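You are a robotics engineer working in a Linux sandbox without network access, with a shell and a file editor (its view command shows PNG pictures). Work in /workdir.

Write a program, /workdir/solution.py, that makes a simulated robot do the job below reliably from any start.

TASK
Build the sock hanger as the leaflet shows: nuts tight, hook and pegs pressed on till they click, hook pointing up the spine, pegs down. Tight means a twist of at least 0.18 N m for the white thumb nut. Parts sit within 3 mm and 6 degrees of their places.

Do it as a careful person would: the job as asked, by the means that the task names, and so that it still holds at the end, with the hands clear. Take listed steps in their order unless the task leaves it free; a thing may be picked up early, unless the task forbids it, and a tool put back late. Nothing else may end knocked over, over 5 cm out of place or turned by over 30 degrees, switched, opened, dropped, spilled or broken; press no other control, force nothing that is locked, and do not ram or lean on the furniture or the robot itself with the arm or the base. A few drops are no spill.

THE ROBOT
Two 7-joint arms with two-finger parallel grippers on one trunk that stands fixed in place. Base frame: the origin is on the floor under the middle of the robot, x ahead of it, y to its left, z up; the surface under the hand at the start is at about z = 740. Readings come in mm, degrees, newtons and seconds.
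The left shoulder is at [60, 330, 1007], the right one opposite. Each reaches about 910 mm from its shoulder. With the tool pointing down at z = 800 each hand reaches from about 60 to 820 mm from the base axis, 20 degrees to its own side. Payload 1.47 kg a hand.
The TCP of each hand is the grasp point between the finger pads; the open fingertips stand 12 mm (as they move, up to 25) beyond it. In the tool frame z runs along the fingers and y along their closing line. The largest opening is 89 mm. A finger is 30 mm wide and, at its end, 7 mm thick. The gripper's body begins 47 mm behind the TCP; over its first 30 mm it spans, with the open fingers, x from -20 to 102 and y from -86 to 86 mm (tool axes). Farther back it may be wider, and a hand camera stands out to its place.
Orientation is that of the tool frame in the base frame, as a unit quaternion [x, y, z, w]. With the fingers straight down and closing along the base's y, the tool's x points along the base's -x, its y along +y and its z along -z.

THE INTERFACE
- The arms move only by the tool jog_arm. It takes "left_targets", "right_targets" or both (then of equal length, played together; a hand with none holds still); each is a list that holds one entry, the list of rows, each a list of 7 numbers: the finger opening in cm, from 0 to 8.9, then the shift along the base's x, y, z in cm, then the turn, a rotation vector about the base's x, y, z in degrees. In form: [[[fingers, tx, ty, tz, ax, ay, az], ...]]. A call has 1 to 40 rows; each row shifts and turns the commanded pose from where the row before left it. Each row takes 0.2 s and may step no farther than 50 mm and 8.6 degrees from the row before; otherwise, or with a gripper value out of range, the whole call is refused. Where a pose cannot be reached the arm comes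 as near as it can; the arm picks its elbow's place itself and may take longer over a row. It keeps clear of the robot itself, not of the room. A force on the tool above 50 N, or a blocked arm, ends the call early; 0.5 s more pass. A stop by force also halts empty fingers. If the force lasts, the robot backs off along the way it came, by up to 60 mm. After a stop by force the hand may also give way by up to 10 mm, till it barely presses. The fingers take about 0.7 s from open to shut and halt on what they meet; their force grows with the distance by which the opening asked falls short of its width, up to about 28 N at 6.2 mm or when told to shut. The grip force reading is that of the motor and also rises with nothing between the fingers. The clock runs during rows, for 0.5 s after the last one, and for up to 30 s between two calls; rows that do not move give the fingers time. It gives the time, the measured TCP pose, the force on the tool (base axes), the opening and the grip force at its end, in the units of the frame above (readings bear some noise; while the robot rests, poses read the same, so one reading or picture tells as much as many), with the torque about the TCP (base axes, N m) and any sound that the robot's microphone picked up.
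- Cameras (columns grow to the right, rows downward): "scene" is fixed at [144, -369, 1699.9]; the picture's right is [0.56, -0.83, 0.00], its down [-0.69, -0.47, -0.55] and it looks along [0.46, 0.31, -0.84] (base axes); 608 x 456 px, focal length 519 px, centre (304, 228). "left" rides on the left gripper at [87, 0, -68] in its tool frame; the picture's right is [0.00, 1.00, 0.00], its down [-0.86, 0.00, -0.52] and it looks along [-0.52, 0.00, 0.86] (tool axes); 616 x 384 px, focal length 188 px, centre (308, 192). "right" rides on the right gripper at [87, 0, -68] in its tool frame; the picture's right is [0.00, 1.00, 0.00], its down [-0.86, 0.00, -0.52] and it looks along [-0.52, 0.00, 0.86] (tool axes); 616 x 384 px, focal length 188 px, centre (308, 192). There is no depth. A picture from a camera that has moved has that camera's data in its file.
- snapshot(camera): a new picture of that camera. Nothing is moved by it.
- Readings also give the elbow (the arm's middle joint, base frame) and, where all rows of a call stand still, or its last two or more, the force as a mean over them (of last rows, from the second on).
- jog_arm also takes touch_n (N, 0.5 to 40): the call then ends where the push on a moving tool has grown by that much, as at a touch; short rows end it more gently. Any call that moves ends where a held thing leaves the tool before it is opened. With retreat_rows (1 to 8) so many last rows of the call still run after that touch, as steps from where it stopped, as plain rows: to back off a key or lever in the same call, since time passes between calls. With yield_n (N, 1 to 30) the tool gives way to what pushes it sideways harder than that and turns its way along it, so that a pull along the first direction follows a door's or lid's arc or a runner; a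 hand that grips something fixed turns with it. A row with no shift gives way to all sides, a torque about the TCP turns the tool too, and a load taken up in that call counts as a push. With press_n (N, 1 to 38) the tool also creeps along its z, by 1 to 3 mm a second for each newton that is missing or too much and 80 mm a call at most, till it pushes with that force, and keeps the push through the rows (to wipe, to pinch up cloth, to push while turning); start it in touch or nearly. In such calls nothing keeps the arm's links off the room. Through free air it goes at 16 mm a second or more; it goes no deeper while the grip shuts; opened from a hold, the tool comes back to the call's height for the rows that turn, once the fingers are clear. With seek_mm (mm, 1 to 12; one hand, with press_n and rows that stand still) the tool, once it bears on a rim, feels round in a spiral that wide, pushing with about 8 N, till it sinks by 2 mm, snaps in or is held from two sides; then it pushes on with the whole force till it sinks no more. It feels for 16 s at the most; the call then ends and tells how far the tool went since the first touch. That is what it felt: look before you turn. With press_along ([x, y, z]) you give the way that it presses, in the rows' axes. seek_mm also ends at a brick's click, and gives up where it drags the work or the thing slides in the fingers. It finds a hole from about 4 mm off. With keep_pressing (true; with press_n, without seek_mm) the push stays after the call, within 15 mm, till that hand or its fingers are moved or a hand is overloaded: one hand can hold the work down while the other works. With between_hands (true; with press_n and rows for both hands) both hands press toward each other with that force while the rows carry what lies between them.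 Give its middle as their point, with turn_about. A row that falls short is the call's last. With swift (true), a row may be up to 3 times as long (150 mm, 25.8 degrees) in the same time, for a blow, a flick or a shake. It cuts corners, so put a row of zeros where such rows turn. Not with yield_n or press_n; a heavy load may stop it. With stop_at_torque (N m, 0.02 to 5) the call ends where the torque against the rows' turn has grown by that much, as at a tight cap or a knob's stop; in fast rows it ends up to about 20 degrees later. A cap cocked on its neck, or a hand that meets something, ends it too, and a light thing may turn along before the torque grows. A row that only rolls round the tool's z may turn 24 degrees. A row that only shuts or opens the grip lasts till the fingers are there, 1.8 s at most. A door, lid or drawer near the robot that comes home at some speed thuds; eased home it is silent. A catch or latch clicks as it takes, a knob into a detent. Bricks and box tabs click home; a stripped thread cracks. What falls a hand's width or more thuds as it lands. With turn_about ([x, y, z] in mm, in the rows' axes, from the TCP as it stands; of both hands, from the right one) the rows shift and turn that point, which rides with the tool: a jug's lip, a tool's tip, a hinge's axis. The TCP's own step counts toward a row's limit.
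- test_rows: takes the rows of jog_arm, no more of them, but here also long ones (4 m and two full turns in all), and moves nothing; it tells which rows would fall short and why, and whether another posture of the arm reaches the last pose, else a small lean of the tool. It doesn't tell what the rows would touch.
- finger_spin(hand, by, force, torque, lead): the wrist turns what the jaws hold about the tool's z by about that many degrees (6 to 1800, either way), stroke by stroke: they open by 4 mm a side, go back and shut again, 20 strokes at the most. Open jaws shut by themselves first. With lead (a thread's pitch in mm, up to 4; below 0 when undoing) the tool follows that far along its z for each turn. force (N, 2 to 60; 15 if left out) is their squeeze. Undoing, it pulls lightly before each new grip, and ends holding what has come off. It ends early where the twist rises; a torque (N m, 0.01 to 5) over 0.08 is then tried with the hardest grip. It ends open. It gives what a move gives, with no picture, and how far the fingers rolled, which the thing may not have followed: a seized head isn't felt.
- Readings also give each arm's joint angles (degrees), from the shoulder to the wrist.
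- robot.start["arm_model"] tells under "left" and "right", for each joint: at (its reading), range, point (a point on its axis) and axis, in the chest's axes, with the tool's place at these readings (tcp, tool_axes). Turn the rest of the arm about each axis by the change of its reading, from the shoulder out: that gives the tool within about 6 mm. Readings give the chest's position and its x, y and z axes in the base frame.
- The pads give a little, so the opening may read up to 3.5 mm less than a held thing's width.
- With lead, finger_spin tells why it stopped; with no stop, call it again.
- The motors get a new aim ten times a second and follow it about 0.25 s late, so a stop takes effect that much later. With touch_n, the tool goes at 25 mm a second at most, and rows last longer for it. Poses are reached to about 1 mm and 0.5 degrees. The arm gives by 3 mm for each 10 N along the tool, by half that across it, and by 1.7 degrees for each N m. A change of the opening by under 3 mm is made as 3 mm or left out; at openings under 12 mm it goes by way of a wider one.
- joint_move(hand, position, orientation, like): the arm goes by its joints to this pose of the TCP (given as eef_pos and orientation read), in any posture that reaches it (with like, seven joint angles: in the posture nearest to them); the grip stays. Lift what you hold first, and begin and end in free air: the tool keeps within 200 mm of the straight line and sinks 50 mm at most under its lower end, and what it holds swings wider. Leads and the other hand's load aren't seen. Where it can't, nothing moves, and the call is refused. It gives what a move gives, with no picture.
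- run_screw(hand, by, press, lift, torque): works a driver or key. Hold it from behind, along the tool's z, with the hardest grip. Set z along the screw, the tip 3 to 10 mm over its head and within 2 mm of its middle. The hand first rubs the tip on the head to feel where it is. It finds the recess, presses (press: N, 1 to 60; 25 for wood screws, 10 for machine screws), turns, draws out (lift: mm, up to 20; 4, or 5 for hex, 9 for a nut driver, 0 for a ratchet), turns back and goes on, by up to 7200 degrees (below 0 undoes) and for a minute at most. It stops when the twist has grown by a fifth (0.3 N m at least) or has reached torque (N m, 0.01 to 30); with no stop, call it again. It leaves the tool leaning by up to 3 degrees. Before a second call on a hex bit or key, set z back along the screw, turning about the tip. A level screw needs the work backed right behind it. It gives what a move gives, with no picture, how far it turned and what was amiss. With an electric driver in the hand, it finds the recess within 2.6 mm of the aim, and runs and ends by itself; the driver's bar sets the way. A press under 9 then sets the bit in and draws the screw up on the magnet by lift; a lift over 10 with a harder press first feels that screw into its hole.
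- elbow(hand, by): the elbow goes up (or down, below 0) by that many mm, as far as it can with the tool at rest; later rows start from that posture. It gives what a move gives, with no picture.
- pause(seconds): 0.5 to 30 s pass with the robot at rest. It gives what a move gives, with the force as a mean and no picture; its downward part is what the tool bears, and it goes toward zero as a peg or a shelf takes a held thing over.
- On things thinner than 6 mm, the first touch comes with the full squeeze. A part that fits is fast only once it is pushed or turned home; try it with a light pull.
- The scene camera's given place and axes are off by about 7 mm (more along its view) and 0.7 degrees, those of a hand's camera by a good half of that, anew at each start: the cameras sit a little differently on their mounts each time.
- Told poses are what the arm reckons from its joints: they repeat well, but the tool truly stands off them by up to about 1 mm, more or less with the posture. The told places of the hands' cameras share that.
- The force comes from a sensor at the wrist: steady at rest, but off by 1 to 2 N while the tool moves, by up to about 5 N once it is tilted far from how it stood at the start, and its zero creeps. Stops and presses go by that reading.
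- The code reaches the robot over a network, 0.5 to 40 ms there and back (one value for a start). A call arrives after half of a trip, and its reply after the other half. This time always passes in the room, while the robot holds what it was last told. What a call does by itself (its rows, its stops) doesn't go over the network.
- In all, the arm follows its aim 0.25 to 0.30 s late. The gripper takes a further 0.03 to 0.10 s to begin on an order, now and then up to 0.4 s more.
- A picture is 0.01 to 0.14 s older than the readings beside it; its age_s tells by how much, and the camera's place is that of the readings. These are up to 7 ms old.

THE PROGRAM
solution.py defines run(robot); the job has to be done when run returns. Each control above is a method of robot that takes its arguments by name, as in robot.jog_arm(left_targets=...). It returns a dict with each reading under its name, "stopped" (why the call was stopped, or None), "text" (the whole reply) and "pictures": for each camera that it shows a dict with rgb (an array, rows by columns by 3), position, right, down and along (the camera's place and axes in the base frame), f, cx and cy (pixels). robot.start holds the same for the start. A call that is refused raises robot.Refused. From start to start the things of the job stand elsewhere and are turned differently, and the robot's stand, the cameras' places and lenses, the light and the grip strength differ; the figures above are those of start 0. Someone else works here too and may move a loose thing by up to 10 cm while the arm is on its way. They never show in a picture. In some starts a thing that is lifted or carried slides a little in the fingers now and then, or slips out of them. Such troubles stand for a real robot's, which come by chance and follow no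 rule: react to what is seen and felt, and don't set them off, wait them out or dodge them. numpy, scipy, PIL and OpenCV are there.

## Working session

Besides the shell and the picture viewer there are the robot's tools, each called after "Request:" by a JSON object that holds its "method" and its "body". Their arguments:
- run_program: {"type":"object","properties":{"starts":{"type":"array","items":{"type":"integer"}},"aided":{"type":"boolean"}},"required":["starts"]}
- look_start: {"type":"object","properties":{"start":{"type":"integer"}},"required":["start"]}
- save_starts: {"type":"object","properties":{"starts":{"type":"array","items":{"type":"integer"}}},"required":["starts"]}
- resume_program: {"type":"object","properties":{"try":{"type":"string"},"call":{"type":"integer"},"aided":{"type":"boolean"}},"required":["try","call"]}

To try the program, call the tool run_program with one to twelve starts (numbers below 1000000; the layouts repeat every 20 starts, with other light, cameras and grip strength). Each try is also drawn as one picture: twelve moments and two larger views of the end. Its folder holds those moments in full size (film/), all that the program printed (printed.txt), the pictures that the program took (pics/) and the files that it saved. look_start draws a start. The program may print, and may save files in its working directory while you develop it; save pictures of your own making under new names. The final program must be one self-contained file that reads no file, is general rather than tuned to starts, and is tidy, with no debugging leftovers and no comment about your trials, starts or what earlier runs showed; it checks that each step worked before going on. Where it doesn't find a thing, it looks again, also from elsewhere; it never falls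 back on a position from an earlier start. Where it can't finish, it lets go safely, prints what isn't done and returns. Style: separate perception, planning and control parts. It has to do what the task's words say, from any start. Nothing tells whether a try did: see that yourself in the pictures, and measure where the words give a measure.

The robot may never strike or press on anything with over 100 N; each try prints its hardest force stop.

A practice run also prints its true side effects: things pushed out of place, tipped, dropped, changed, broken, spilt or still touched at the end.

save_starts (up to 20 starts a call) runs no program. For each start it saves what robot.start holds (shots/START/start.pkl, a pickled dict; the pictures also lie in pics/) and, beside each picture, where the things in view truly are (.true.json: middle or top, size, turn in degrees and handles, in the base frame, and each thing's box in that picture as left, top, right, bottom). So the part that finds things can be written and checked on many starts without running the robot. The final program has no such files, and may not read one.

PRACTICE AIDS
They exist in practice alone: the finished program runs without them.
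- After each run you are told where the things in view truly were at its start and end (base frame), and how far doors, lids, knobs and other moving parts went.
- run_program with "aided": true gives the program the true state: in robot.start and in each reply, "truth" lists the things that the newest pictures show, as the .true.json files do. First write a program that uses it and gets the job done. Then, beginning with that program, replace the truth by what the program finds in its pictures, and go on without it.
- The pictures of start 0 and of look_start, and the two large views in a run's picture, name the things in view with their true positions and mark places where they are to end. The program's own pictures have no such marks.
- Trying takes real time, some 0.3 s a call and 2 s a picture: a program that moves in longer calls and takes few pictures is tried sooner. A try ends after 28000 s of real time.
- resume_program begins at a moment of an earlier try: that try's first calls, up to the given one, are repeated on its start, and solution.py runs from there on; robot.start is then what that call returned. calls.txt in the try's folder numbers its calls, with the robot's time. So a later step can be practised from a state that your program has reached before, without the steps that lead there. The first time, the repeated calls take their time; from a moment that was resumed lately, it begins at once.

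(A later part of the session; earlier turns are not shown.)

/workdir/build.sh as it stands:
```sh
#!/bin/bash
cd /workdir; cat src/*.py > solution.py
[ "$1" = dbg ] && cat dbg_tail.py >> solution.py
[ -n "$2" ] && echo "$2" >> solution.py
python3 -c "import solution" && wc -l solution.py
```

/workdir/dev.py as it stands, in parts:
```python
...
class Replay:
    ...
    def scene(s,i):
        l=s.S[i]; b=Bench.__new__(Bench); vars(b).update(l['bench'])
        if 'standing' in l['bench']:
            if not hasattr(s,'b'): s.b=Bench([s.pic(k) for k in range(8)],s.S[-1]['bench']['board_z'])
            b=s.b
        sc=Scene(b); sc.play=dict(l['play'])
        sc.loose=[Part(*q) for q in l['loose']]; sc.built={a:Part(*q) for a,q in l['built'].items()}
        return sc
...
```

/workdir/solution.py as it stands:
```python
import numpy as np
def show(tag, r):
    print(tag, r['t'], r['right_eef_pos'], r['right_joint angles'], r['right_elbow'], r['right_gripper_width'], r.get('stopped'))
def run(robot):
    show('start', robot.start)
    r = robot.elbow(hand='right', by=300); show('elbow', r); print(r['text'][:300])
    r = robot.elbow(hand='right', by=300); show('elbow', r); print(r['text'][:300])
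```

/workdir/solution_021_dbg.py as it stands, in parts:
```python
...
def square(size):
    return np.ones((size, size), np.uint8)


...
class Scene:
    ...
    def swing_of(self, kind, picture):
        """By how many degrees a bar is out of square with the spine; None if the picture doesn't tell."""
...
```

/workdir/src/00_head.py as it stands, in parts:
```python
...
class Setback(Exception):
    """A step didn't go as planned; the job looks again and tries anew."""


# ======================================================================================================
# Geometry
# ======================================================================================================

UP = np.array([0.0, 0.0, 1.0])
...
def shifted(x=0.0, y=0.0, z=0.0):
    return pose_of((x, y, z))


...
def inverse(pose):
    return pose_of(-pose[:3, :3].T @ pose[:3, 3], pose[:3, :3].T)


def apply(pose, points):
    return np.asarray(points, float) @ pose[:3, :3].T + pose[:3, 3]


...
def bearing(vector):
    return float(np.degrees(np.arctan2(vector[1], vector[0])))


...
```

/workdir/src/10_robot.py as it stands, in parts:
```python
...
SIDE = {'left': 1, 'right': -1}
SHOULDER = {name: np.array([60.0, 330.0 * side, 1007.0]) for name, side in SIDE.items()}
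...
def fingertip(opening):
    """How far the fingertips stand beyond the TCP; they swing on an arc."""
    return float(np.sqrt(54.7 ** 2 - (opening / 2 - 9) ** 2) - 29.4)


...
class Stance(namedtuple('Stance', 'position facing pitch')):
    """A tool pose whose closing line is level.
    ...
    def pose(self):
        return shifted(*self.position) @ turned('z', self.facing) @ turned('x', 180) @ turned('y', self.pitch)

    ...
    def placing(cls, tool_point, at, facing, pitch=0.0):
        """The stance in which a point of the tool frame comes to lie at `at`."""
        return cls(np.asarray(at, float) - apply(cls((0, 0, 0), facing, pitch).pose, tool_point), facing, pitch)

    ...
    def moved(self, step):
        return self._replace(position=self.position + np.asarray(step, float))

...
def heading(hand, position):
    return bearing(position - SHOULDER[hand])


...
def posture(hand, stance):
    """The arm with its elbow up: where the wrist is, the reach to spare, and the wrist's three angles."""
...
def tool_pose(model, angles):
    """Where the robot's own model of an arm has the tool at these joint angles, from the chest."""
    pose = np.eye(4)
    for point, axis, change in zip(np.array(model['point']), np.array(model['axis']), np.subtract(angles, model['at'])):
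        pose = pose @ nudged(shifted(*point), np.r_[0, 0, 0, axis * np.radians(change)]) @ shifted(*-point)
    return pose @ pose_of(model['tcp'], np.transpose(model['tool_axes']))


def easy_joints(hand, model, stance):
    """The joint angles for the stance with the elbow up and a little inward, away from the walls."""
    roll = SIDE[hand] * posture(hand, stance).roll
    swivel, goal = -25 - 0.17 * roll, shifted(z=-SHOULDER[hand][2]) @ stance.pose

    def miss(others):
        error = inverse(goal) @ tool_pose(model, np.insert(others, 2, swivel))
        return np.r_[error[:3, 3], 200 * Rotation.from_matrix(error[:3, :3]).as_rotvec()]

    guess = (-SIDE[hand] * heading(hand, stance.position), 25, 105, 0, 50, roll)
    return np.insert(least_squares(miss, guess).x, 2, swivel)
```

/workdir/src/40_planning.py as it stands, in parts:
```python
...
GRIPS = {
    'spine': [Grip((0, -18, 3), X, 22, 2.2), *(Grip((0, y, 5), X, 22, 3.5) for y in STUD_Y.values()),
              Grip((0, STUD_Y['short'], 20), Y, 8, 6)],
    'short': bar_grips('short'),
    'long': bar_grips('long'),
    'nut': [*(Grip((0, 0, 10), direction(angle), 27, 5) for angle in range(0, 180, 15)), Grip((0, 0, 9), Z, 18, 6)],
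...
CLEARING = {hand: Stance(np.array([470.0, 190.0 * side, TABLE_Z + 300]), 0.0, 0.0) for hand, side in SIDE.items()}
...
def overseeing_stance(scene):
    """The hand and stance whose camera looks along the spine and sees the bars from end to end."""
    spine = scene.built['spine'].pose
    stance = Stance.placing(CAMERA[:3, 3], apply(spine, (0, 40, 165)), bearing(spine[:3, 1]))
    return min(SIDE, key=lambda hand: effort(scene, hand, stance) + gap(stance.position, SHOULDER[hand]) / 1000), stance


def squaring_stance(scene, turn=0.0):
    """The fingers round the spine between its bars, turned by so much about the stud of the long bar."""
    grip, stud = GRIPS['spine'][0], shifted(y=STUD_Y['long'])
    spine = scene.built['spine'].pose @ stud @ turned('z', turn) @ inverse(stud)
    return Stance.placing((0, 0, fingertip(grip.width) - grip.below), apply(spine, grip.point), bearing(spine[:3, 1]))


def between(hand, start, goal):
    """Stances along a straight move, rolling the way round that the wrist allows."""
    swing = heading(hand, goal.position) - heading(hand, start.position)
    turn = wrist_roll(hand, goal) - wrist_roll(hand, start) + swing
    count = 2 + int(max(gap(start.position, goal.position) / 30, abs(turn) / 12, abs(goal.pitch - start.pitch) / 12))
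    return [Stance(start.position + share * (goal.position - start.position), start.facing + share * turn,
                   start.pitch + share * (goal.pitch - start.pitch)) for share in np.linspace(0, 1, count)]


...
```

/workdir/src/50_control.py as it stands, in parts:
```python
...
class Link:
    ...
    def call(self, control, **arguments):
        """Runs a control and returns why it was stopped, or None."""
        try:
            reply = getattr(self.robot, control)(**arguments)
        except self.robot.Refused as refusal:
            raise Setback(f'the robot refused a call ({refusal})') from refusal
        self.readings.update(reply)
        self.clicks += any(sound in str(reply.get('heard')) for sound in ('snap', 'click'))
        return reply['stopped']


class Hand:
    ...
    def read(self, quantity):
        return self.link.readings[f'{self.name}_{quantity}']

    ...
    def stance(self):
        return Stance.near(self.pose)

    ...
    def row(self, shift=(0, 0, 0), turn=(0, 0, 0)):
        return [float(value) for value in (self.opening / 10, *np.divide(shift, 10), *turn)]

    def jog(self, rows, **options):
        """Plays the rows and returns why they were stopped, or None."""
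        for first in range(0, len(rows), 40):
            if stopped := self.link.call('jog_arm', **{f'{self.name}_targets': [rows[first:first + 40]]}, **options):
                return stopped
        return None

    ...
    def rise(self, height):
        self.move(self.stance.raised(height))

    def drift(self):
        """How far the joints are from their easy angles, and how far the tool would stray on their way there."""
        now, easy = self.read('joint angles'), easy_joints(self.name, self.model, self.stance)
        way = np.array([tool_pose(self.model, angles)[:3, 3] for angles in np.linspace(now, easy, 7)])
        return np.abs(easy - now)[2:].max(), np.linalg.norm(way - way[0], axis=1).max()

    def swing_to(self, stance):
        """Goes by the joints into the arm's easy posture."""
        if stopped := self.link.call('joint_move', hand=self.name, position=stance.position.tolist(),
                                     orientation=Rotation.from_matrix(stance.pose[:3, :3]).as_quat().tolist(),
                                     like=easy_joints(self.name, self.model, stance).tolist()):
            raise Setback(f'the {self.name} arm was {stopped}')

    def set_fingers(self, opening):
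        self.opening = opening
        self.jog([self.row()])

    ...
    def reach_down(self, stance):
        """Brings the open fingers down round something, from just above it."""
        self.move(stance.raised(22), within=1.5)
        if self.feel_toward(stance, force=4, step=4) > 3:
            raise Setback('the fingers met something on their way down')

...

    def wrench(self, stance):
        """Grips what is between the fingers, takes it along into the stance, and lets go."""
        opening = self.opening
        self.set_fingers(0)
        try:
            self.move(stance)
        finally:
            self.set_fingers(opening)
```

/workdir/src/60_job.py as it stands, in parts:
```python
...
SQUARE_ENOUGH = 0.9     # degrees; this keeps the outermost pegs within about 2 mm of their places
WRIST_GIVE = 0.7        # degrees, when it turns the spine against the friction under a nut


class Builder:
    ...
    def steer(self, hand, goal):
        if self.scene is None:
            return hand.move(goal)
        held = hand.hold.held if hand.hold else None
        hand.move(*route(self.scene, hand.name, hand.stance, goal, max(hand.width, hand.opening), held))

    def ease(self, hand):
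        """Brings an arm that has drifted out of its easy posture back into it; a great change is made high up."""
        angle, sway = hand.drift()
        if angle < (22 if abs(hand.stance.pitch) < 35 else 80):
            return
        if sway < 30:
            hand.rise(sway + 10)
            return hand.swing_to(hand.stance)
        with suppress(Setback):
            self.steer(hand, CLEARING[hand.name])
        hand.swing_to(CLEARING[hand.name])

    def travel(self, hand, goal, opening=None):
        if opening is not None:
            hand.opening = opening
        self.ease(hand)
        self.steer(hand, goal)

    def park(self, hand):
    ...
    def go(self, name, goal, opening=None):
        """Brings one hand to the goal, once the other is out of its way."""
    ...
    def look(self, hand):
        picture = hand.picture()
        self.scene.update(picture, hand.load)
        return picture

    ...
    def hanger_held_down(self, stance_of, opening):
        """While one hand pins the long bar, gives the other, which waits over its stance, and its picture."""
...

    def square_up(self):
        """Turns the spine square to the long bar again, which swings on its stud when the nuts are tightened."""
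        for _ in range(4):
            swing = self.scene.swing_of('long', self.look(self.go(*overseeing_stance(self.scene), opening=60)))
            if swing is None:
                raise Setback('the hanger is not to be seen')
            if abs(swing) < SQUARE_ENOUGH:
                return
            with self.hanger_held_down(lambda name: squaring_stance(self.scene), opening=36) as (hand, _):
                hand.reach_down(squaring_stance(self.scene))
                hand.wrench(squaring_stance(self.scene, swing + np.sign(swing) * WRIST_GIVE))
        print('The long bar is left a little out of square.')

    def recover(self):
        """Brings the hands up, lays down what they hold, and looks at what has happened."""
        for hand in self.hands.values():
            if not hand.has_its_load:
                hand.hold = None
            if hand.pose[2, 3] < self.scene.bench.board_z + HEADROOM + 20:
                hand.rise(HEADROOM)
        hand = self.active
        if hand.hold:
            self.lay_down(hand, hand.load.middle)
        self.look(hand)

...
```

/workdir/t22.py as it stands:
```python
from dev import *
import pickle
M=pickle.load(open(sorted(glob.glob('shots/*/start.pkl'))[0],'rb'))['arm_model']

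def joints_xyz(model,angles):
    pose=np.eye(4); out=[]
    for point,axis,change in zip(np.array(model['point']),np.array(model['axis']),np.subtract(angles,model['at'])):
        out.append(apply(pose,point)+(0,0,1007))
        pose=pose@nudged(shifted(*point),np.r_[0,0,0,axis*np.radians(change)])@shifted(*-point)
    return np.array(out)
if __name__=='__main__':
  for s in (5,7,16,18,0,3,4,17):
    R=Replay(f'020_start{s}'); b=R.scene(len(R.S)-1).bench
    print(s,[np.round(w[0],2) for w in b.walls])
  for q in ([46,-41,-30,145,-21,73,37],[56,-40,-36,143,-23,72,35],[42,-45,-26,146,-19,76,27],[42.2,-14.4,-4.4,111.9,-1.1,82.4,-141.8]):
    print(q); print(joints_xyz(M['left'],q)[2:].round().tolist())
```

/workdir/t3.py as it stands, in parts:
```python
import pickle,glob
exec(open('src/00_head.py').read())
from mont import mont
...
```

```bash
cd /workdir && rm -rf src_021 && cp -r src src_021 && python - <<'EOF'
import re
def sub(f,a,b):
    s=open(f).read(); assert s.count(a)==1,(f,a,s.count(a)); open(f,'w').write(s.replace(a,b))
s=open('src/10_robot.py').read()
s=s[:s.index('def easy_joints')]+'''def joints_for(hand, model, stance, swivel):
    """The joint angles for the stance, with the third one, which swings the elbow sideways, at `swivel`."""
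    goal = shifted(z=-SHOULDER[hand][2]) @ stance.pose

    def miss(others):
        error = inverse(goal) @ tool_pose(model, np.insert(others, 2, swivel))
        return np.r_[error[:3, 3], 200 * Rotation.from_matrix(error[:3, :3]).as_rotvec()]

    guess = (-SIDE[hand] * heading(hand, stance.position), 25, 105, 0, 50, SIDE[hand] * posture(hand, stance).roll)
    return np.insert(least_squares(miss, guess).x, 2, swivel)


def easy_joints(hand, model, stance):
    """The joint angles for the stance with the elbow up and, unless the upper arm leans back, a little inward."""
    _, lean, *_, roll = joints_for(hand, model, stance, 0)
    taken_along = -np.clip(lean, -40, 40) / 200 * roll      # a rolling tool takes the elbow along by so much
    return joints_for(hand, model, stance, np.interp(lean, (-30, -15, -7), (-6, -12, -25)) + taken_along)
'''
open('src/10_robot.py','w').write(s)
sub('src/00_head.py','''    """A step didn't go as planned; the job looks again and tries anew."""
''','''    """A step didn't go as planned; the job looks again and tries anew."""


class Refusal(Setback):
    """The robot refused a call, and nothing has moved."""
''')
sub('src/50_control.py',"raise Setback(f'the robot refused","raise Refusal(f'the robot refused")
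sub('src/50_control.py','''    def swing_to(self, stance):''','''    def lift_elbow(self):
        self.link.call('elbow', hand=self.name, by=300)

    def swing_to(self, stance):''')
s=open('src/50_control.py').read()
s=s[:s.index('    def wrench')]+'''    def wrench(self, angle, pivot):
        """Grips what is between the fingers, turns it about an upright line through the pivot, and lets go."""
        opening = self.opening
        self.set_fingers(0)
        self.jog([self.row(turn=UP * angle / 3)] * 3 + [self.row()] * 2, turn_about=(pivot - self.pose[:3, 3]).tolist())
        self.set_fingers(opening)
'''
open('src/50_control.py','w').write(s)
s=open('src/60_job.py').read()
a=s.index('    def ease(');b=s.index('    def travel(')
s=s[:a]+'''    def ease(self, hand):
        """Brings an arm that has drifted out of its easy posture back into it; a great change is made high up."""
        is_upright = abs(hand.stance.pitch) < 35
        angle, sway = hand.drift()
        with suppress(Refusal):
            if angle > 22 and (sway > 30 or not is_upright):
                hand.lift_elbow()
                angle, sway = hand.drift()
            if angle < (22 if is_upright else 80):
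                return
            if sway < 30:
                hand.rise(sway + 10)
                return hand.swing_to(hand.stance)
            with suppress(Setback):
                self.steer(hand, CLEARING[hand.name])
            hand.swing_to(CLEARING[hand.name])

'''+s[b:]
a=s.index('    def square_up(');b=s.index('    def recover(')
s=s[:a]+'''    def square_up(self):
        """Turns the spine square to the long bar again, which swings on its stud when the nuts are tightened.

        The arms give way before the bar slips under its nut; what one round loses that way, the next one adds.
        """
        turn = before = 0.0
        for _ in range(6):
            swing = self.scene.swing_of('long', self.look(self.go(*overseeing_stance(self.scene), opening=60)))
            if swing is None:
                raise Setback('the hanger is not to be seen')
            if abs(swing) < SQUARE_ENOUGH:
                return
            lost = np.sign(turn) * (turn - (before - swing))
            turn, before = swing + np.sign(swing) * np.clip(lost, 1, 4), swing
            with self.hanger_held_down(lambda name: squaring_stance(self.scene), opening=36) as (hand, _):
                hand.reach_down(squaring_stance(self.scene))
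                hand.wrench(turn, apply(self.scene.built['spine'].pose, (0, STUD_Y['long'], 0)))
        print('The long bar may be left a little out of square.')

'''+s[b:]
s=s.replace("WRIST_GIVE = 0.7        # degrees, when it turns the spine against the friction under a nut\n","")
open('src/60_job.py','w').write(s)
s=open('src/40_planning.py').read()
a=s.index('def squaring_stance(');b=s.index('def between(')
s=s[:a]+'''def squaring_stance(scene):
    """The fingers round the spine between its bars."""
    grip, spine = GRIPS['spine'][0], scene.built['spine'].pose
    return Stance.placing((0, 0, fingertip(grip.width) - grip.below), apply(spine, grip.point), bearing(spine[:3, 1]))


'''+s[b:]
open('src/40_planning.py','w').write(s)
EOF
cat > t27.py <<'EOF'
from t22 import *
import time
for h,p,f,pi in (('right',(259.8,-201,859.4),246,0),('left',(399.2,388.7,838.1),139,0),('right',(490,-400,990),0,0),('right',(470,-190,1040),0,0),('right',(463,-285,1002),0,15),('right',(630,-146,823),5,0),('right',(507.2,190.4,826.6),-40,40),('right',(614.8,-142,820),-90,60),('left',(460,7,865),0,0)):
    t=time.time(); q=easy_joints(h,M[h],Stance(np.array(p,float),f,pi)); print(h,p,f,pi,q.round(),joints_xyz(M[h],q)[3].round(),round(time.time()-t,2))
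EOF
python t27.py; awk 'length>120{print FILENAME":"FNR": "length}' src/*.py; python -m pyflakes --version 2>&1 | head -1
```

```text
right (259.8, -201, 859.4) 246 0 [ 13. -44.  23. 170.  20.  53. 132.] [-108. -346. 1252.] 0.04
left (399.2, 388.7, 838.1) 139 0 [  1. -11. -11. 153.  -3.  39. 132.] [  52.  340. 1304.] 0.04
right (490, -400, 990) 0 0 [ 17.  -8. -25. 121.  -4.  66.  -6.] [  72. -349. 1304.] 0.04
right (470, -190, 1040) 0 0 [ 42. -10. -21. 115.  -4.  74.  22.] [  72. -344. 1304.] 0.03
right (463, -285, 1002) 0 15 [ 15. -25.  -7. 140.  -7.  50.  12.] [ -12. -356. 1295.] 0.03
right (630, -146, 823) 5 0 [ 40.  37. -27.  94.  20.  54.   1.] [ 239. -211. 1213.] 0.03
right (507.2, 190.4, 826.6) -40 40 [ 82.  70. -48.  52.   5.  73.  97.] [ 137.  -50. 1073.] 0.04
right (614.8, -142, 820) -90 60 [ 60.  75. -52.  56.  -2.  93. 116.] [ 240.  -97. 1051.] 0.04
left (460, 7, 865) 0 0 [ 65.  17. -28. 115.  10.  50.  32.] [ 137.  222. 1273.] 0.03
src/20_parts.py:80: 121
src/20_parts.py:136: 121
src/20_parts.py:187: 127
src/30_perception.py:194: 127
src/30_perception.py:522: 124
src/30_perception.py:623: 129
src/30_perception.py:664: 123
src/30_perception.py:683: 121
src/40_planning.py:148: 124
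src/40_planning.py:283: 121
src/40_planning.py:314: 121
src/40_planning.py:349: 122
src/40_planning.py:426: 129
src/60_job.py:150: 124
src/60_job.py:242: 121
python3.13: No module named pyflakes
```

```bash
cd /workdir && cat src/20_parts.py && sed -n 88,152p src/40_planning.py
```

```text
# ======================================================================================================
# The kit: every part is a union of convex solids, in its own frame with z = 0 where it lies flat
# ======================================================================================================

BOARD_THICKNESS = 10.0
STUD_Y = {'short': 26.0, 'long': -62.0}
HOOK_PIN_Y = 68.0
PIN_X = {'short': (48.0, 104.0), 'long': (36.0, 85.0, 134.0)}
PIN_Y = -15.0
BAR_HALF_LENGTH = {'short': 114.0, 'long': 144.0}
HUB_HEIGHT, BEAM_HEIGHT = 14.0, 11.8

Solid = namedtuple('Solid', 'corners is_hole', defaults=[False])


def arc(x, y, radius, start=0.0, end=360.0, count=16):
    angles = np.radians(np.linspace(start, end, count, endpoint=end - start < 360))
    return np.c_[x + radius * np.cos(angles), y + radius * np.sin(angles)]


def rounded(x0, x1, y0, y1, r, count=5):
    return np.vstack([arc(x1 - r, y1 - r, r, 0, 90, count), arc(x0 + r, y1 - r, r, 90, 180, count),
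                      arc(x0 + r, y0 + r, r, 180, 270, count), arc(x1 - r, y0 + r, r, 270, 360, count)])


def prism(outline, z0, z1):
    return Solid(np.vstack([np.c_[outline, np.full(len(outline), z)] for z in (z0, z1)]))


def block(x0, x1, y0, y1, z0, z1):
    return prism([(x0, y0), (x1, y0), (x1, y1), (x0, y1)], z0, z1)


def lathe(x, y, profile, count=16):
    """A round solid from (radius, z) pairs."""
    grown = 1 + 3.3 / count ** 2
    return Solid(np.vstack([np.c_[arc(x, y, r * grown, count=count), np.full(count, z)] for r, z in profile]))


def bore(x, y, radius, z0, z1):
    """The dark mouths of a hole."""
    return [lathe(x, y, [(radius, low), (radius, high)])._replace(is_hole=True)
            for low, high in ((z0 - 0.02, z0 + 0.5), (z1 - 0.5, z1 + 0.02))]


def tube(path, z, radius):
    steps = np.diff(path, axis=0)
    steps /= np.linalg.norm(steps, axis=1)[:, None]
    ways = np.vstack([steps[:1], steps[:-1] + steps[1:], steps[-1:]])
    ways /= np.linalg.norm(ways, axis=1)[:, None]
    out, high = arc(0, 0, radius, count=12).T
    rings = [np.c_[p[0] - out * way[1], p[1] + out * way[0], z + high] for p, way in zip(path, ways)]
    return [Solid(np.vstack(rings[i:i + 2])) for i in range(len(steps))]


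def spine_solids():
    solids = [prism(rounded(-11, 11, -78, 78, 6), 0, 4), lathe(0, HOOK_PIN_Y, [(2.7, 2), (2.7, 15.7), (1.9, 16.7)], 12)]
    for y in STUD_Y.values():
        solids += [block(-11, 11, y + side * 9.3, y + side * 12.6, 2, 7.3) for side in (-1, 1)]
        solids.append(lathe(0, y, [(4, 2), (4, 25.4), (2.4, 27)]))
    return solids


def bar_solids(kind):
    solids = [block(-22, 22, -9, 9, 5, HUB_HEIGHT), *bore(0, 0, 4.3, 5, HUB_HEIGHT)]
    section = rounded(-6, 6, 0, BEAM_HEIGHT, 1.5, 2)
    tab = np.vstack([[(-6, -4), (6, -4)], arc(-1, -16, 5, 180, 270, 4), arc(1, -16, 5, 270, 360, 4)])
    for side in (-1, 1):
        solids.append(block(side * 11.5, side * 22, -9, 9, 0, 6))
        solids.append(Solid(np.vstack([np.c_[np.full(len(section), side * x), section]
                                       for x in (20, BAR_HALF_LENGTH[kind])])))
        for x in side * np.array(PIN_X[kind]):
            solids += [prism(tab + (x, 0), 0, 2.3), lathe(x, PIN_Y, [(2.35, 2), (2.35, 11.2)], 12)]
    return solids


def peg_solids():
    solids = [lathe(0, 0, [(6.3, 2.4), (6.3, 11.2)]), *bore(0, 0, 2.4, 2.4, 11.2), block(-2.3, 2.3, -26.4, -5, 4.5, 9.2)]
    handle = np.array([(6.4, -11.8), (9.7, -11.8), (6.1, -37.6), (3.35, -30.8)])
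    jaw = np.array([(3.35, -30.8), (6.1, -37.6), (5.9, -47.4), (3.3, -58), (-0.1, -58), (-0.1, -36.4)])
    return solids + [prism(outline * (side, 1), 0, 11) for outline in (handle, jaw) for side in (-1, 1)]


def hook_solids():
    path = np.vstack([[(0, 15)], arc(0, 47.7, 23, -89.5, 204.5, 13)])
    return [lathe(0, 0, [(9.05, 5.8), (9.05, 16)], 20), *bore(0, 0, 3.05, 5.8, 16),
            block(-4.55, 4.55, 7, 15.9, 6.5, 12.7), *tube(path, 4.8, 4.66)]


def nut_solids():
    return [lathe(0, 0, [(8.5, 0), (8.5, 4.3)], 20), lathe(0, 0, [(13.9, 4), (13.7, 15.6), (12.1, 18)], 24),
            bore(0, 0, 4.2, 0, 18)[0]]


class Shape:
    """A part's model: what hides what, where its edges show, and points on it for tests of clearance."""

    def __init__(self, colour, solids, weight_at):
        self.colour, self.weight_at = colour, np.array(weight_at, float)
        self.bodies = [solid.corners for solid in solids if not solid.is_hole]
        planes, self.first_plane, shade, samples = [], [], [], []
        for solid in solids:
            hull = ConvexHull(solid.corners)
            faces = hull.equations[np.unique(hull.equations.round(3), axis=0, return_index=True)[1]]
            self.first_plane.append(len(planes))
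            planes += list(faces)
            shade += [0.0 if solid.is_hole else 1.0] * len(faces)
            samples += self._edge_samples(hull)
        self.planes, self.shade = np.array(planes, np.float32), np.array(shade)
        self.owner = np.searchsorted(self.first_plane, np.arange(len(planes)), 'right') - 1
        self.points, self.tangent, self.normal_a, self.normal_b, self.length = map(np.array, zip(*samples))
        self.sharp = (self.normal_a * self.normal_b).sum(1) < 0.75
        self.cloud = self.points[np.unique((self.points / 3).round(), axis=0, return_index=True)[1]]
        corners = np.vstack(self.bodies)
        hull = ConvexHull(corners - self.weight_at)
        self.hull, self.sides = corners[hull.vertices], hull.equations
        self.middle = (corners.min(0) + corners.max(0)) / 2
        self.radius = np.linalg.norm(self.hull - self.middle, axis=1).max()

    @staticmethod
    def _edge_samples(hull, spacing=1.5):
        samples, normals = [], hull.equations[:, :3]
        for face, (corners, neighbours) in enumerate(zip(hull.simplices, hull.neighbors)):
            for opposite, other in enumerate(neighbours):
                if other > face and normals[face] @ normals[other] < 0.9995:
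                    a, b = hull.points[np.delete(corners, opposite)]
                    length = np.linalg.norm(b - a)
                    count = max(1, round(length / spacing))
                    samples += [(a + (b - a) * (i + 0.5) / count, (b - a) / length, normals[face], normals[other],
                                 length / count) for i in range(count)]
        return samples

    def settled(self, pose):
        """The attitude that the part takes when let go on the ground: it tips onto the side that is under its weight."""
        down = -pose[2, :3]
        for _ in range(12):
            down = self.sides[np.argmin(self.sides[:, :3] @ down / self.sides[:, 3]), :3]
        return pose_of((0, 0, 0), Rotation.align_vectors([-UP], [pose[:3, :3] @ down])[0].as_matrix() @ pose[:3, :3])

    def cast(self, eye, rays):
        """For each ray the distance to the first hit and the plane that it hits."""
        slope = rays.astype(np.float32) @ self.planes[:, :3].T
        slope[slope == 0] = 1e-9
        depth = -(self.planes[:, :3] @ eye.astype(np.float32) + self.planes[:, 3]) / slope
        enters = np.where(slope < 0, depth, -np.inf)
        near = np.maximum.reduceat(enters, self.first_plane, axis=1)
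        far = np.minimum.reduceat(np.where(slope > 0, depth, np.inf), self.first_plane, axis=1)
        near[(near > far) | (near < 0)] = np.inf
        return near.min(1), np.where(self.owner == near.argmin(1)[:, None], enters, -np.inf).argmax(1)

    def edges(self, eye, up):
        """The edge samples that show: index, way to the darker or outer side, whether outline, seen length."""
        ray = self.points - eye
        distance = np.linalg.norm(ray, axis=1)
        ray /= distance[:, None]
        front_a, front_b = (ray * self.normal_a).sum(1) < 0, (ray * self.normal_b).sum(1) < 0
        side = np.cross(ray, self.tangent)
        size = np.linalg.norm(side, axis=1)
        index = np.flatnonzero(((front_a != front_b) | (front_a & self.sharp)) & (size > 0.3))
        ray, distance, size, side = ray[index], distance[index], size[index], side[index] / size[index, None]
        aside = side * (0.25 / distance)[:, None]
        depth, plane = self.cast(eye, np.vstack([ray + aside, ray - aside]))
        tone = self.shade[plane] * (0.4 + 0.6 * np.clip(self.planes[plane, :3] @ up, 0, 1))
        tone = np.where(np.isfinite(depth), tone, -1).reshape(2, -1)
        behind = depth.reshape(2, -1).min(0) - distance
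        shows = (behind > -2.6) & (behind < 3) & (np.abs(tone[0] - tone[1]) > 0.3)
        side *= np.sign(tone[1] - tone[0])[:, None]
        return index[shows], side[shows], tone.min(0)[shows] < 0, (self.length[index] * size)[shows]


SHAPES = {
    'spine': Shape('white', spine_solids(), (0, -3, 4)),
    'hook': Shape('white', hook_solids(), (2, 36, 6)),
    'nut': Shape('white', nut_solids(), (0, 0, 10)),
    'long': Shape('teal', bar_solids('long'), (0, -1, 6)),
    'short': Shape('teal', bar_solids('short'), (0, -1, 6)),
    'peg': Shape('pink', peg_solids(), (0, -29, 6)),
}
COLOURS = ('pink', 'teal', 'white')

Seat = namedtuple('Seat', 'name kind parent place')

LEAFLET = [Seat('spine', 'spine', None, np.eye(4)),
           *(Seat(f'{bar} bar', bar, 'spine', shifted(y=y)) for bar, y in STUD_Y.items()),
           *(Seat(f'nut of the {bar} bar', 'nut', 'spine', shifted(y=STUD_Y[bar], z=HUB_HEIGHT)) for bar in ('long', 'short')),
           Seat('hook', 'hook', 'spine', shifted(y=HOOK_PIN_Y)),
           *(Seat(f'peg {number} of the {bar} bar', 'peg', f'{bar} bar', shifted(x, PIN_Y)) for bar in PIN_X
             for number, x in enumerate(sorted(side * x for x in PIN_X[bar] for side in (-1, 1)), 1))]

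# How high over its seat a part is when it bears on the top of its pin, and when it has slid on as far as it goes.
Fit = namedtuple('Fit', 'entry rest')
FITS = {'short': Fit(22, 0), 'long': Fit(22, 0), 'nut': Fit(13, 7.2), 'hook': Fit(11, 2), 'peg': Fit(9.5, 1.5)}
# Where the fingertips press a part on, and how far they are open: the hook's pin comes up between them.
PRESSES = {'hook': ((0, 0, 18), 9.0), 'peg': ((0, -9, 12.5), 0.0)}


@dataclass(eq=False)
class Part:
    kind: str
    pose: np.ndarray
    blur: float = np.inf        # mm per pixel of the sharpest picture that it was fitted to
    examined: bool = False      # whether a close look has told which way up and round it lies

    @property
    def shape(self):
        return SHAPES[self.kind]

    @property
    def middle(self):
        return apply(self.pose, self.shape.middle)

    @property
    def cloud(self):
        return apply(self.pose, self.shape.cloud)

    @property
    def hull(self):
        return apply(self.pose, self.shape.hull)

    @property
    def bodies(self):
        return [apply(self.pose, body) for body in self.shape.bodies]

    def at(self, pose):
        return replace(self, pose=pose)

def holds(scene, part, grips, leans, skews=(0,)):
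    """All ways for either hand to take the part, clear of everything else; fingers that close askew swing it round."""
    found, others = [], clouds_near(scene, part.middle, but=part)
    for grip, swing, (pitch, aside), skew in product(grips, (90, -90), leans, skews):
        across, point = part.pose[:3, :3] @ grip.across, apply(part.pose, grip.point)
        if abs(across[2]) > 0.6:
            continue
        sin, cos = np.sin(np.radians(pitch)), np.cos(np.radians(pitch))
        opening = min(grip.width + 13 + 6 * abs(across[2]) + 0.6 * abs(skew), 88)
        tip = max(fingertip(grip.width), fingertip(opening))
        depth = (grip.below - FINGER_HALF_WIDTH * abs(sin) - aside * sin) / cos
        stance = Stance.placing((aside, 0, tip - depth), point, wrapped(bearing(across) + skew + swing), pitch)
        skin = np.vstack([hand_points(stance, width) for width in (opening, grip.width)])
        stance = stance.raised(max(0, (scene.bench.ground_z(skin, margin=3) + 0.6 - skin[:, 2]).max()))
        hardships = {hand: cost for hand in SIDE if (cost := hardship(scene, hand, stance, opening)) < np.inf}
        if not hardships:
            continue

        local = apply(inverse(stance.pose), part.cloud)
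        bite = local[(np.abs(local[:, 0]) < FINGER_HALF_WIDTH) & (np.abs(local[:, 1]) < opening / 2)
                     & (local[:, 2] < fingertip(grip.width) - 1.5), 1]
        room = min(clearance(stance, opening, others), clearance(stance, grip.width, others),
                   clearance(stance, opening, part.cloud) + 2)
        if not len(bite) or np.ptp(bite) < grip.width * np.hypot(*across[:2]) - 2.2 or room < 2.5:
            continue

        levelling = Rotation.align_vectors([direction(bearing(across) + skew)], [across])[0].as_matrix()
        held = part.at(inverse(stance.pose) @ pose_of(point, levelling) @ shifted(*-point) @ part.pose)
        width = max(grip.width, np.ptp(bite) * (abs(across[2]) < 0.1))
        cost = (abs(pitch) / 15 + abs(aside) / 18 + 3 * abs(across[2]) + max(0, 6 - room) / 2
                + gap(point, apply(part.pose, part.shape.weight_at)) / 40 + 0.7 * (grip.width != grips[0].width)
                + abs(skew) * grip.width / 300)
        found += [Hold(hand, grip, stance, opening, width, held, cost + extra + max(0, -SIDE[hand] * point[1]) / 150)
                  for hand, extra in hardships.items()]
    return found


def seat_pose(scene, seat, site):
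    """Where the seat's part is to end; `site` stands in for the spine until that is in place."""
    if seat.parent is None:
        return site
    if seat.parent in scene.built:
        return scene.built[seat.parent].pose @ seat.place
    return seat_pose(scene, next(other for other in LEAFLET if other.name == seat.parent), site) @ seat.place


def stance_for(held, pose, hand):
    """The upright stance that brings the held part to the pose; a nut may have any yaw."""
    facing = heading(hand, pose[:3, 3]) if held.kind == 'nut' else Stance.near(pose @ inverse(held.pose)).facing
    return Stance.placing(held.pose[:3, 3], pose[:3, 3], facing)


def fitting_holds(scene, part, pose):
    """The holds with which the part can go straight to that pose."""
    if tilt_of(part.pose) > 3:
        return []
    found = holds(scene, part, GRIPS[part.kind][:-1 if part.kind == 'nut' else 1], LEANS[:1])
    if part.kind in ('peg', 'hook'):        # the camera has to stand out on the far side of the hanger
        found = [hold for hold in found if hold.held.pose[0, 1] > 0]
    extras = [hardship(scene, hold.hand, stance_for(hold.held, pose, hold.hand), hold.opening, hold.held) for hold in found]
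    return [hold._replace(cost=hold.cost + extra, fits=True) for hold, extra in zip(found, extras) if extra < np.inf]


def release(hold):
```

```bash
cd /workdir && for f in src/*.py; do awk -v f=$f 'length>120{print f":"FNR": "$0}' $f; done; ./build.sh >/dev/null; python - <<'EOF'
import ast,re,collections
s=open('solution.py').read(); t=ast.parse(s)
names=set()
for n in t.body:
    if isinstance(n,(ast.FunctionDef,ast.ClassDef)): names.add(n.name)
    if isinstance(n,ast.ClassDef): names|={m.name for m in n.body if isinstance(m,ast.FunctionDef) and not m.name.startswith('__')}
    if isinstance(n,ast.Assign): names|={x.id for tg in n.targets for x in ast.walk(tg) if isinstance(x,ast.Name)}
    if isinstance(n,(ast.Import,ast.ImportFrom)): names|={a.asname or a.name for a in n.names}
c=collections.Counter(re.findall(r'\w+',s))
print('unused',[n for n in names if c[n]<2])
EOF
```

```text
src/20_parts.py:80:     solids = [lathe(0, 0, [(6.3, 2.4), (6.3, 11.2)]), *bore(0, 0, 2.4, 2.4, 11.2), block(-2.3, 2.3, -26.4, -5, 4.5, 9.2)]
src/20_parts.py:136:         """The attitude that the part takes when let go on the ground: it tips onto the side that is under its weight."""
src/20_parts.py:187:            *(Seat(f'nut of the {bar} bar', 'nut', 'spine', shifted(y=STUD_Y[bar], z=HUB_HEIGHT)) for bar in ('long', 'short')),
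src/30_perception.py:194:             scores += cv2.matchTemplate(colour[top:top + height + 2 * reach, left:left + width + 2 * reach].astype(np.float32),
src/30_perception.py:522:         return picture.behind([body for part in self.built.values() if part.shape.colour == colour for body in part.bodies])
src/30_perception.py:623:             count, labels, stats, middles = cv2.connectedComponentsWithStats(cv2.morphologyEx(fresh, cv2.MORPH_CLOSE, square(3)))
src/30_perception.py:664:         unsteady = angle_between(guess.shape.settled(guess.pose)[2, :3], guess.pose[2, :3]) * self.bench.bears_level(guess)
src/30_perception.py:683:         """Poses a part that may lean, or lie on its side or back, by pictures from several places; False if it can't."""
src/40_planning.py:148:     extras = [hardship(scene, hold.hand, stance_for(hold.held, pose, hold.hand), hold.opening, hold.held) for hold in found]
src/40_planning.py:283:                 if np.abs(local).min(0).max() < 180 and any(seat.query(local)[0].min() < ELBOW_ROOM for seat in earlier):
src/40_planning.py:314:     return [lambda eye, across=direction(length + side): 3 * min(unit(eye - middle) @ across, 0.7) for side in (-90, 90)]
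src/40_planning.py:349:         tour = [Stance.placing(CAMERA[:3, 3], target.middle + direction(ahead + swing) * beyond + UP * 145, ahead + swing)
src/40_planning.py:426:     if gap(start.position, goal.position) < 12 and abs(wrapped(goal.facing - start.facing)) + abs(goal.pitch - start.pitch) < 10:
src/60_job.py:150:                     and abs(wrapped(stance.facing - hold.stance.facing)) < 20 and abs(stance.pitch - hold.stance.pitch) < 8)
src/60_job.py:242:         """The seat's pose, if a first or second look shows its part lying right in it; else the part counts as loose."""
unused []
```

```bash
cd /workdir && sed -n 186,198p src/30_perception.py && sed -n 490,693p src/30_perception.py
```

```text
    reach = int(np.clip(within * picture.focal / np.linalg.norm(middle - picture.eye), 2, 200))
    scores, area = np.zeros((2 * reach + 1, 2 * reach + 1), np.float32), 1
    for part in parts:
        stencil = picture.silhouette(part.bodies)
        left, top, width, height = cv2.boundingRect(stencil)
        area += int(stencil.sum())
        if width:
            colour = np.pad(np.where(picture.clear, picture.classes[part.shape.colour], 0.4), reach)
            scores += cv2.matchTemplate(colour[top:top + height + 2 * reach, left:left + width + 2 * reach].astype(np.float32),
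                                        stencil[top:top + height, left:left + width].astype(np.float32), cv2.TM_CCORR)
    steps = np.indices(scores.shape)[::-1].reshape(2, -1).T - reach
    step = steps[np.argmax((scores.ravel() + 1) * (1 - 0.15 * np.linalg.norm(steps, axis=1) / reach))]
    shift = picture.ground(picture.project(middle) + step, middle[2]) - middle
        return [part for part in self.built.values() if part.kind == 'spine' or part.kind in PIN_X]

    def loose_ones(self, kind):
        return [part for part in self.loose if part.kind == kind]

    def lacks(self, kind):
        return sum(seat.kind == kind for seat in LEAFLET) > sum(part.kind == kind for part in self.parts)

    def build_in(self, seat, pose):
        self.built[seat.name] = Part(seat.kind, pose)
        self._place_assembly(self.built['spine'].pose)

    def take_out(self, seat):
        self.loose.append(self.built.pop(seat.name))

    def update(self, picture, held=None):
        view = picture.behind(held.bodies if held else [])
        whole = view.clear
        view.clear = whole & self.bench.open_view(picture)
        self.follow_assembly(view)
        apart = {colour: self._without_built(view, colour) for colour in COLOURS}
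        self.loose = [part for part in self.loose if self._still_there(part, apart[part.shape.colour])]
        if not held:
            self._find_new_parts(view, whole)

    def _place_assembly(self, spine_pose):
        for seat in LEAFLET:
            if seat.name in self.built:
                base = self.built[seat.parent].pose @ seat.place if seat.parent else spine_pose
                self.built[seat.name].pose = base @ turned('z', self.play.get(seat.name, 0))

    def _without_built(self, picture, colour):
        return picture.behind([body for part in self.built.values() if part.shape.colour == colour for body in part.bodies])

    def _bare_frame(self, picture):
        return picture.behind([body for part in self.built.values() if part not in self.frame for body in part.bodies])

    def _frame_in(self, picture, within, swings):
        """Copies of the frame's parts, at most that far shifted and swung, as the picture shows them; else None."""
        trials, spine = [], self.built['spine'].pose
        for swing in swings:
            trial = [part.at(spine @ turned('z', swing) @ inverse(spine) @ part.pose) for part in self.frame]
            trials.append((slide_onto_colour(trial, picture, within) if within else 1, trial))
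        trials = [trial for _, trial in sorted(trials, key=lambda entry: -entry[0])[:4]]
        for trial in trials:
            fit(trial, [picture], LYING)
        best = max(trials, key=lambda trial: agreement(trial, [picture]))
        cover = min(picture.cover(part) for part in best[1:] or best)
        return best if agreement(best, [picture]) > (0.7 * SURE if cover > 0.85 else SURE) and cover > 0.5 else None

    def follow_assembly(self, picture):
        frame = self.frame
        if not frame or picture.blur(frame[0].middle) > 3 or np.mean([picture.shows(part) for part in frame]) < 0.4:
            return
        bare = self._bare_frame(picture)
        found = [self._frame_in(bare, 0, [0]), self._frame_in(bare, 20, range(-8, 9, 2))]
        found = [trial for trial in found if trial] or [self._frame_in(picture, 150, range(-60, 61, 3))]
        if found[0] is None:
            return
        spine, *bars = max(found, key=lambda trial: agreement(trial, [bare]))
        is_sharp = picture.blur(spine.middle) < 1.8
        for bar in bars:
            if is_sharp and bare.shows(bar) > 0.5:
                fit([bar], [bare], LYING, NARROW_SEARCH)
                self.play[f'{bar.kind} bar'] = np.clip(yaw_of(inverse(spine.pose) @ bar.pose), -3, 3)
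        if is_sharp or np.abs(spine.hull - frame[0].hull).max() > 5:
            self._place_assembly(level(*spine.pose[:2, 3], self.bench.board_z, yaw_of(spine.pose)))

    def swing_of(self, kind, picture):
        """By how many degrees a bar is out of square with the spine; None if the picture doesn't tell."""
        bare, frame = self._bare_frame(picture), [copy(part) for part in self.frame]
        fit(frame, [bare], LYING)
        spine, bar = frame[0], next(part for part in frame if part.kind == kind)
        between_bars = bare.behind([body for part in frame[1:] for body in part.bodies])
        for part, view in ((spine, between_bars), (bar, bare)):
            fit([part], [view], LYING, NARROW_SEARCH)
            if agreement([part], [view]) < 0.6 * SURE:
                return None
        return yaw_of(inverse(spine.pose) @ bar.pose)

    def locate_seat(self, seat, picture):
        """The seat's pose as this very picture shows the frame round it; None if it doesn't show."""
        parent, own = self.built[seat.parent], self.built.get(seat.name)
        believed = parent.pose @ seat.place
        carriers = [copy(part) for part in (self.frame if parent.kind == 'spine' else [parent]) if part is not own]
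        view = self._bare_frame(picture).behind(own.bodies if own else []).around(believed[:3, 3], 100)
        fit(carriers, [view], ANCHORED)
        pose = carriers[0].pose @ seat.place
        return level(*pose[:2, 3], believed[2, 3], yaw_of(pose)) if agreement(carriers, [view]) > 0.75 * SURE else None

    @staticmethod
    def misfit(kind, place, picture):
        """How far, in mm and degrees, a part is off its place; without end if it doesn't show there."""
        ways = [shifted(z=z) for z in (0, 4, 8)] if kind == 'nut' else [turned('z', swing) for swing in (0, 7, -7)]
        guesses = [Part(kind, place @ way) for way in ways]
        for guess in guesses:
            fit([guess], [picture], ON_STUD if kind == 'nut' else ANCHORED)
        best = max(guesses, key=lambda guess: agreement([guess], [picture]))
        if agreement([best], [picture]) < (0.6 * SURE if picture.cover(best) > 0.4 else SURE):
            return np.inf, np.inf
        return gap(best.pose[:3, 3], place[:3, 3]), abs(yaw_of(inverse(place) @ best.pose))

    def _still_there(self, part, view):
        blur, shown = view.blur(part.middle), view.shows(part)
        if shown < 0.6 or blur > 3.5:
            return True
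        may_flip = not part.examined and blur < 0.8 * part.blur
        unmoved = copy(part)
        fit([unmoved], [view], LYING, NARROW_SEARCH)
        trial = best_fit(self._guesses(part, view) if may_flip else [copy(part)], [view], LYING)
        trial = max(trial, unmoved, key=lambda guess: merit(guess, [view]))
        has_moved = gap(trial.middle, part.middle) > 2 + 3 * blur
        if view.cover(trial) < 0.5 and agreement([trial], [view]) < SURE:
            return shown < 0.8 or view.cover(part) > 0.3
        if shown > 0.8 and (blur < part.blur or has_moved):
            part.pose, part.blur, part.examined = trial.pose, blur, part.examined and not has_moved
        return True

    def _guesses(self, part, picture, rolls=(0,), step=180):
        """The part where it is, rolled about its length and swung round in steps; a nut also a little aside."""
        axis = 'x' if part.kind in PIN_X else 'y'
        yaw = bearing(part.pose[:3, 0]) if axis == 'x' else yaw_of(part.pose)
        step, aside = (min(step, 90), 6) if part.kind == 'nut' else (step, 0)
        return [self.bench.laid(part.kind, turned('z', yaw + swing) @ turned(axis, roll), picture.eye,
                                part.middle + aside * direction(swing))
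                for roll, swing in product(rolls, range(0, 360, step))]

    def _find_new_parts(self, view, whole):
        fringe = cv2.dilate(1 - whole, square(3)) > 0
        for colour in COLOURS:
            kinds = [kind for kind in SHAPES if SHAPES[kind].colour == colour and not self._is_used_up(kind)]
            known = [body for part in self.parts if part.shape.colour == colour for body in part.bodies]
            fresh = view.classes[colour] & view.clear & (1 - view.silhouette(known, margin=3))
            count, labels, stats, middles = cv2.connectedComponentsWithStats(cv2.morphologyEx(fresh, cv2.MORPH_CLOSE, square(3)))
            for label in range(1, count if kinds else 0):
                blur = view.blur(view.ground(middles[label], self.bench.board_z))
                if blur > 3.5 or not 200 < stats[label, cv2.CC_STAT_AREA] * blur ** 2 < 30000:
                    continue
                blob = labels == label
                for part in explain_blob(view, blob, kinds, self.bench):
                    may_be_more = part.kind in ('short', 'nut') and (blob & fringe).any()
                    if view.shows(part) > 0.8 and not may_be_more:
                        self._admit(part, view, blur)

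    def _is_used_up(self, kind):
        return all(seat.name in self.built for seat in LEAFLET if seat.kind == kind)

    def _admit(self, part, view, blur):
        if view.cover(part) < 0.5 or (part.shape.colour == 'white' and agreement([part], [view]) < 0.3):
            return
        alike = [other.cloud for other in self.parts if other.shape.colour == part.shape.colour]
        if not alike or (cKDTree(np.vstack(alike)).query(part.cloud)[0] < 5).mean() < 0.5:
            part.blur = blur
            self.loose.append(part)

    def come_to_rest(self, part):
        """How a part that is let go just over the ground is likely to lie."""
        return self.bench.laid(part.kind, part.shape.settled(part.pose), part.middle + 1000 * UP, part.middle)

    def lies_flat(self, part, picture):
        """Whether the picture shows the part lying level and face up; if so, it is posed by it."""
        if part.kind == 'nut':      # from one place it looks much the same however it lies
            return False
        picture = self._without_built(picture, part.shape.colour)
        best = best_fit(self._guesses(part, picture, rolls=(0, 180)), [picture], LYING)
        is_flat = (max(tilt_of(best.pose), tilt_of(part.pose)) < 30 and self.bench.bears_level(best)
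                   and agreement([best], [picture]) > SURE)
        if is_flat:
            part.pose, part.blur, part.examined = best.pose, picture.blur(best.middle), True
        return is_flat

    def _credit(self, guess, pictures):
        """The guess's merit, less what it floats or sinks and, away from the board's edge, what it is off balance."""
        afloat = abs((guess.hull[:, 2] - self.bench.ground_z(guess.hull)).min()) * self.bench.bears_level(guess)
        unsteady = angle_between(guess.shape.settled(guess.pose)[2, :3], guess.pose[2, :3]) * self.bench.bears_level(guess)
        return merit(guess, pictures) - np.clip((afloat - 1) / 8, 0, 0.3) - min(unsteady / 100, 0.2)

    def _best_attitude(self, part, pictures):
        if part.kind in ('nut', 'hook'):
            guesses = self._guesses(part, pictures[0], (0, 45, 90, 180), step=30)
        else:
            guesses = self._guesses(part, pictures[0], (0, 30, -30, 90, -90, 180))
        guesses = [way for guess in guesses for way in self.bench.ways_to_lie(guess)]
        for guess in guesses:
            slide_onto_colour([guess], pictures[0])
            slide_in_depth(guess, pictures)
            fit([guess], pictures, ANYHOW)
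        guesses = sorted(guesses, key=lambda guess: -self._credit(guess, pictures))[:5]
        for guess in guesses:
            fit([guess], pictures, ANYHOW)
        return max(guesses, key=lambda guess: self._credit(guess, pictures))

    def find_attitude(self, part, pictures):
        """Poses a part that may lean, or lie on its side or back, by pictures from several places; False if it can't."""
        pictures = [self._without_built(picture, part.shape.colour) for picture in pictures]
        best = self._best_attitude(part, pictures)
        if gap(best.middle, part.middle) > 6:
            best = max(best, self._best_attitude(best, pictures), key=lambda guess: self._credit(guess, pictures))
        flat = best_fit(self._guesses(best, pictures[0], rolls=(0, 180)), pictures, LYING)
        is_alike = angle_between(flat.pose[:3, 2], best.pose[:3, 2]) < 25
        if self.bench.bears_level(flat) and merit(flat, pictures) > self._credit(best, pictures) - 0.2 * is_alike:
            best = flat
        part.pose, part.blur, part.examined = best.pose, min(picture.blur(best.middle) for picture in pictures), True
        return merit(best, pictures) > 0.9
```

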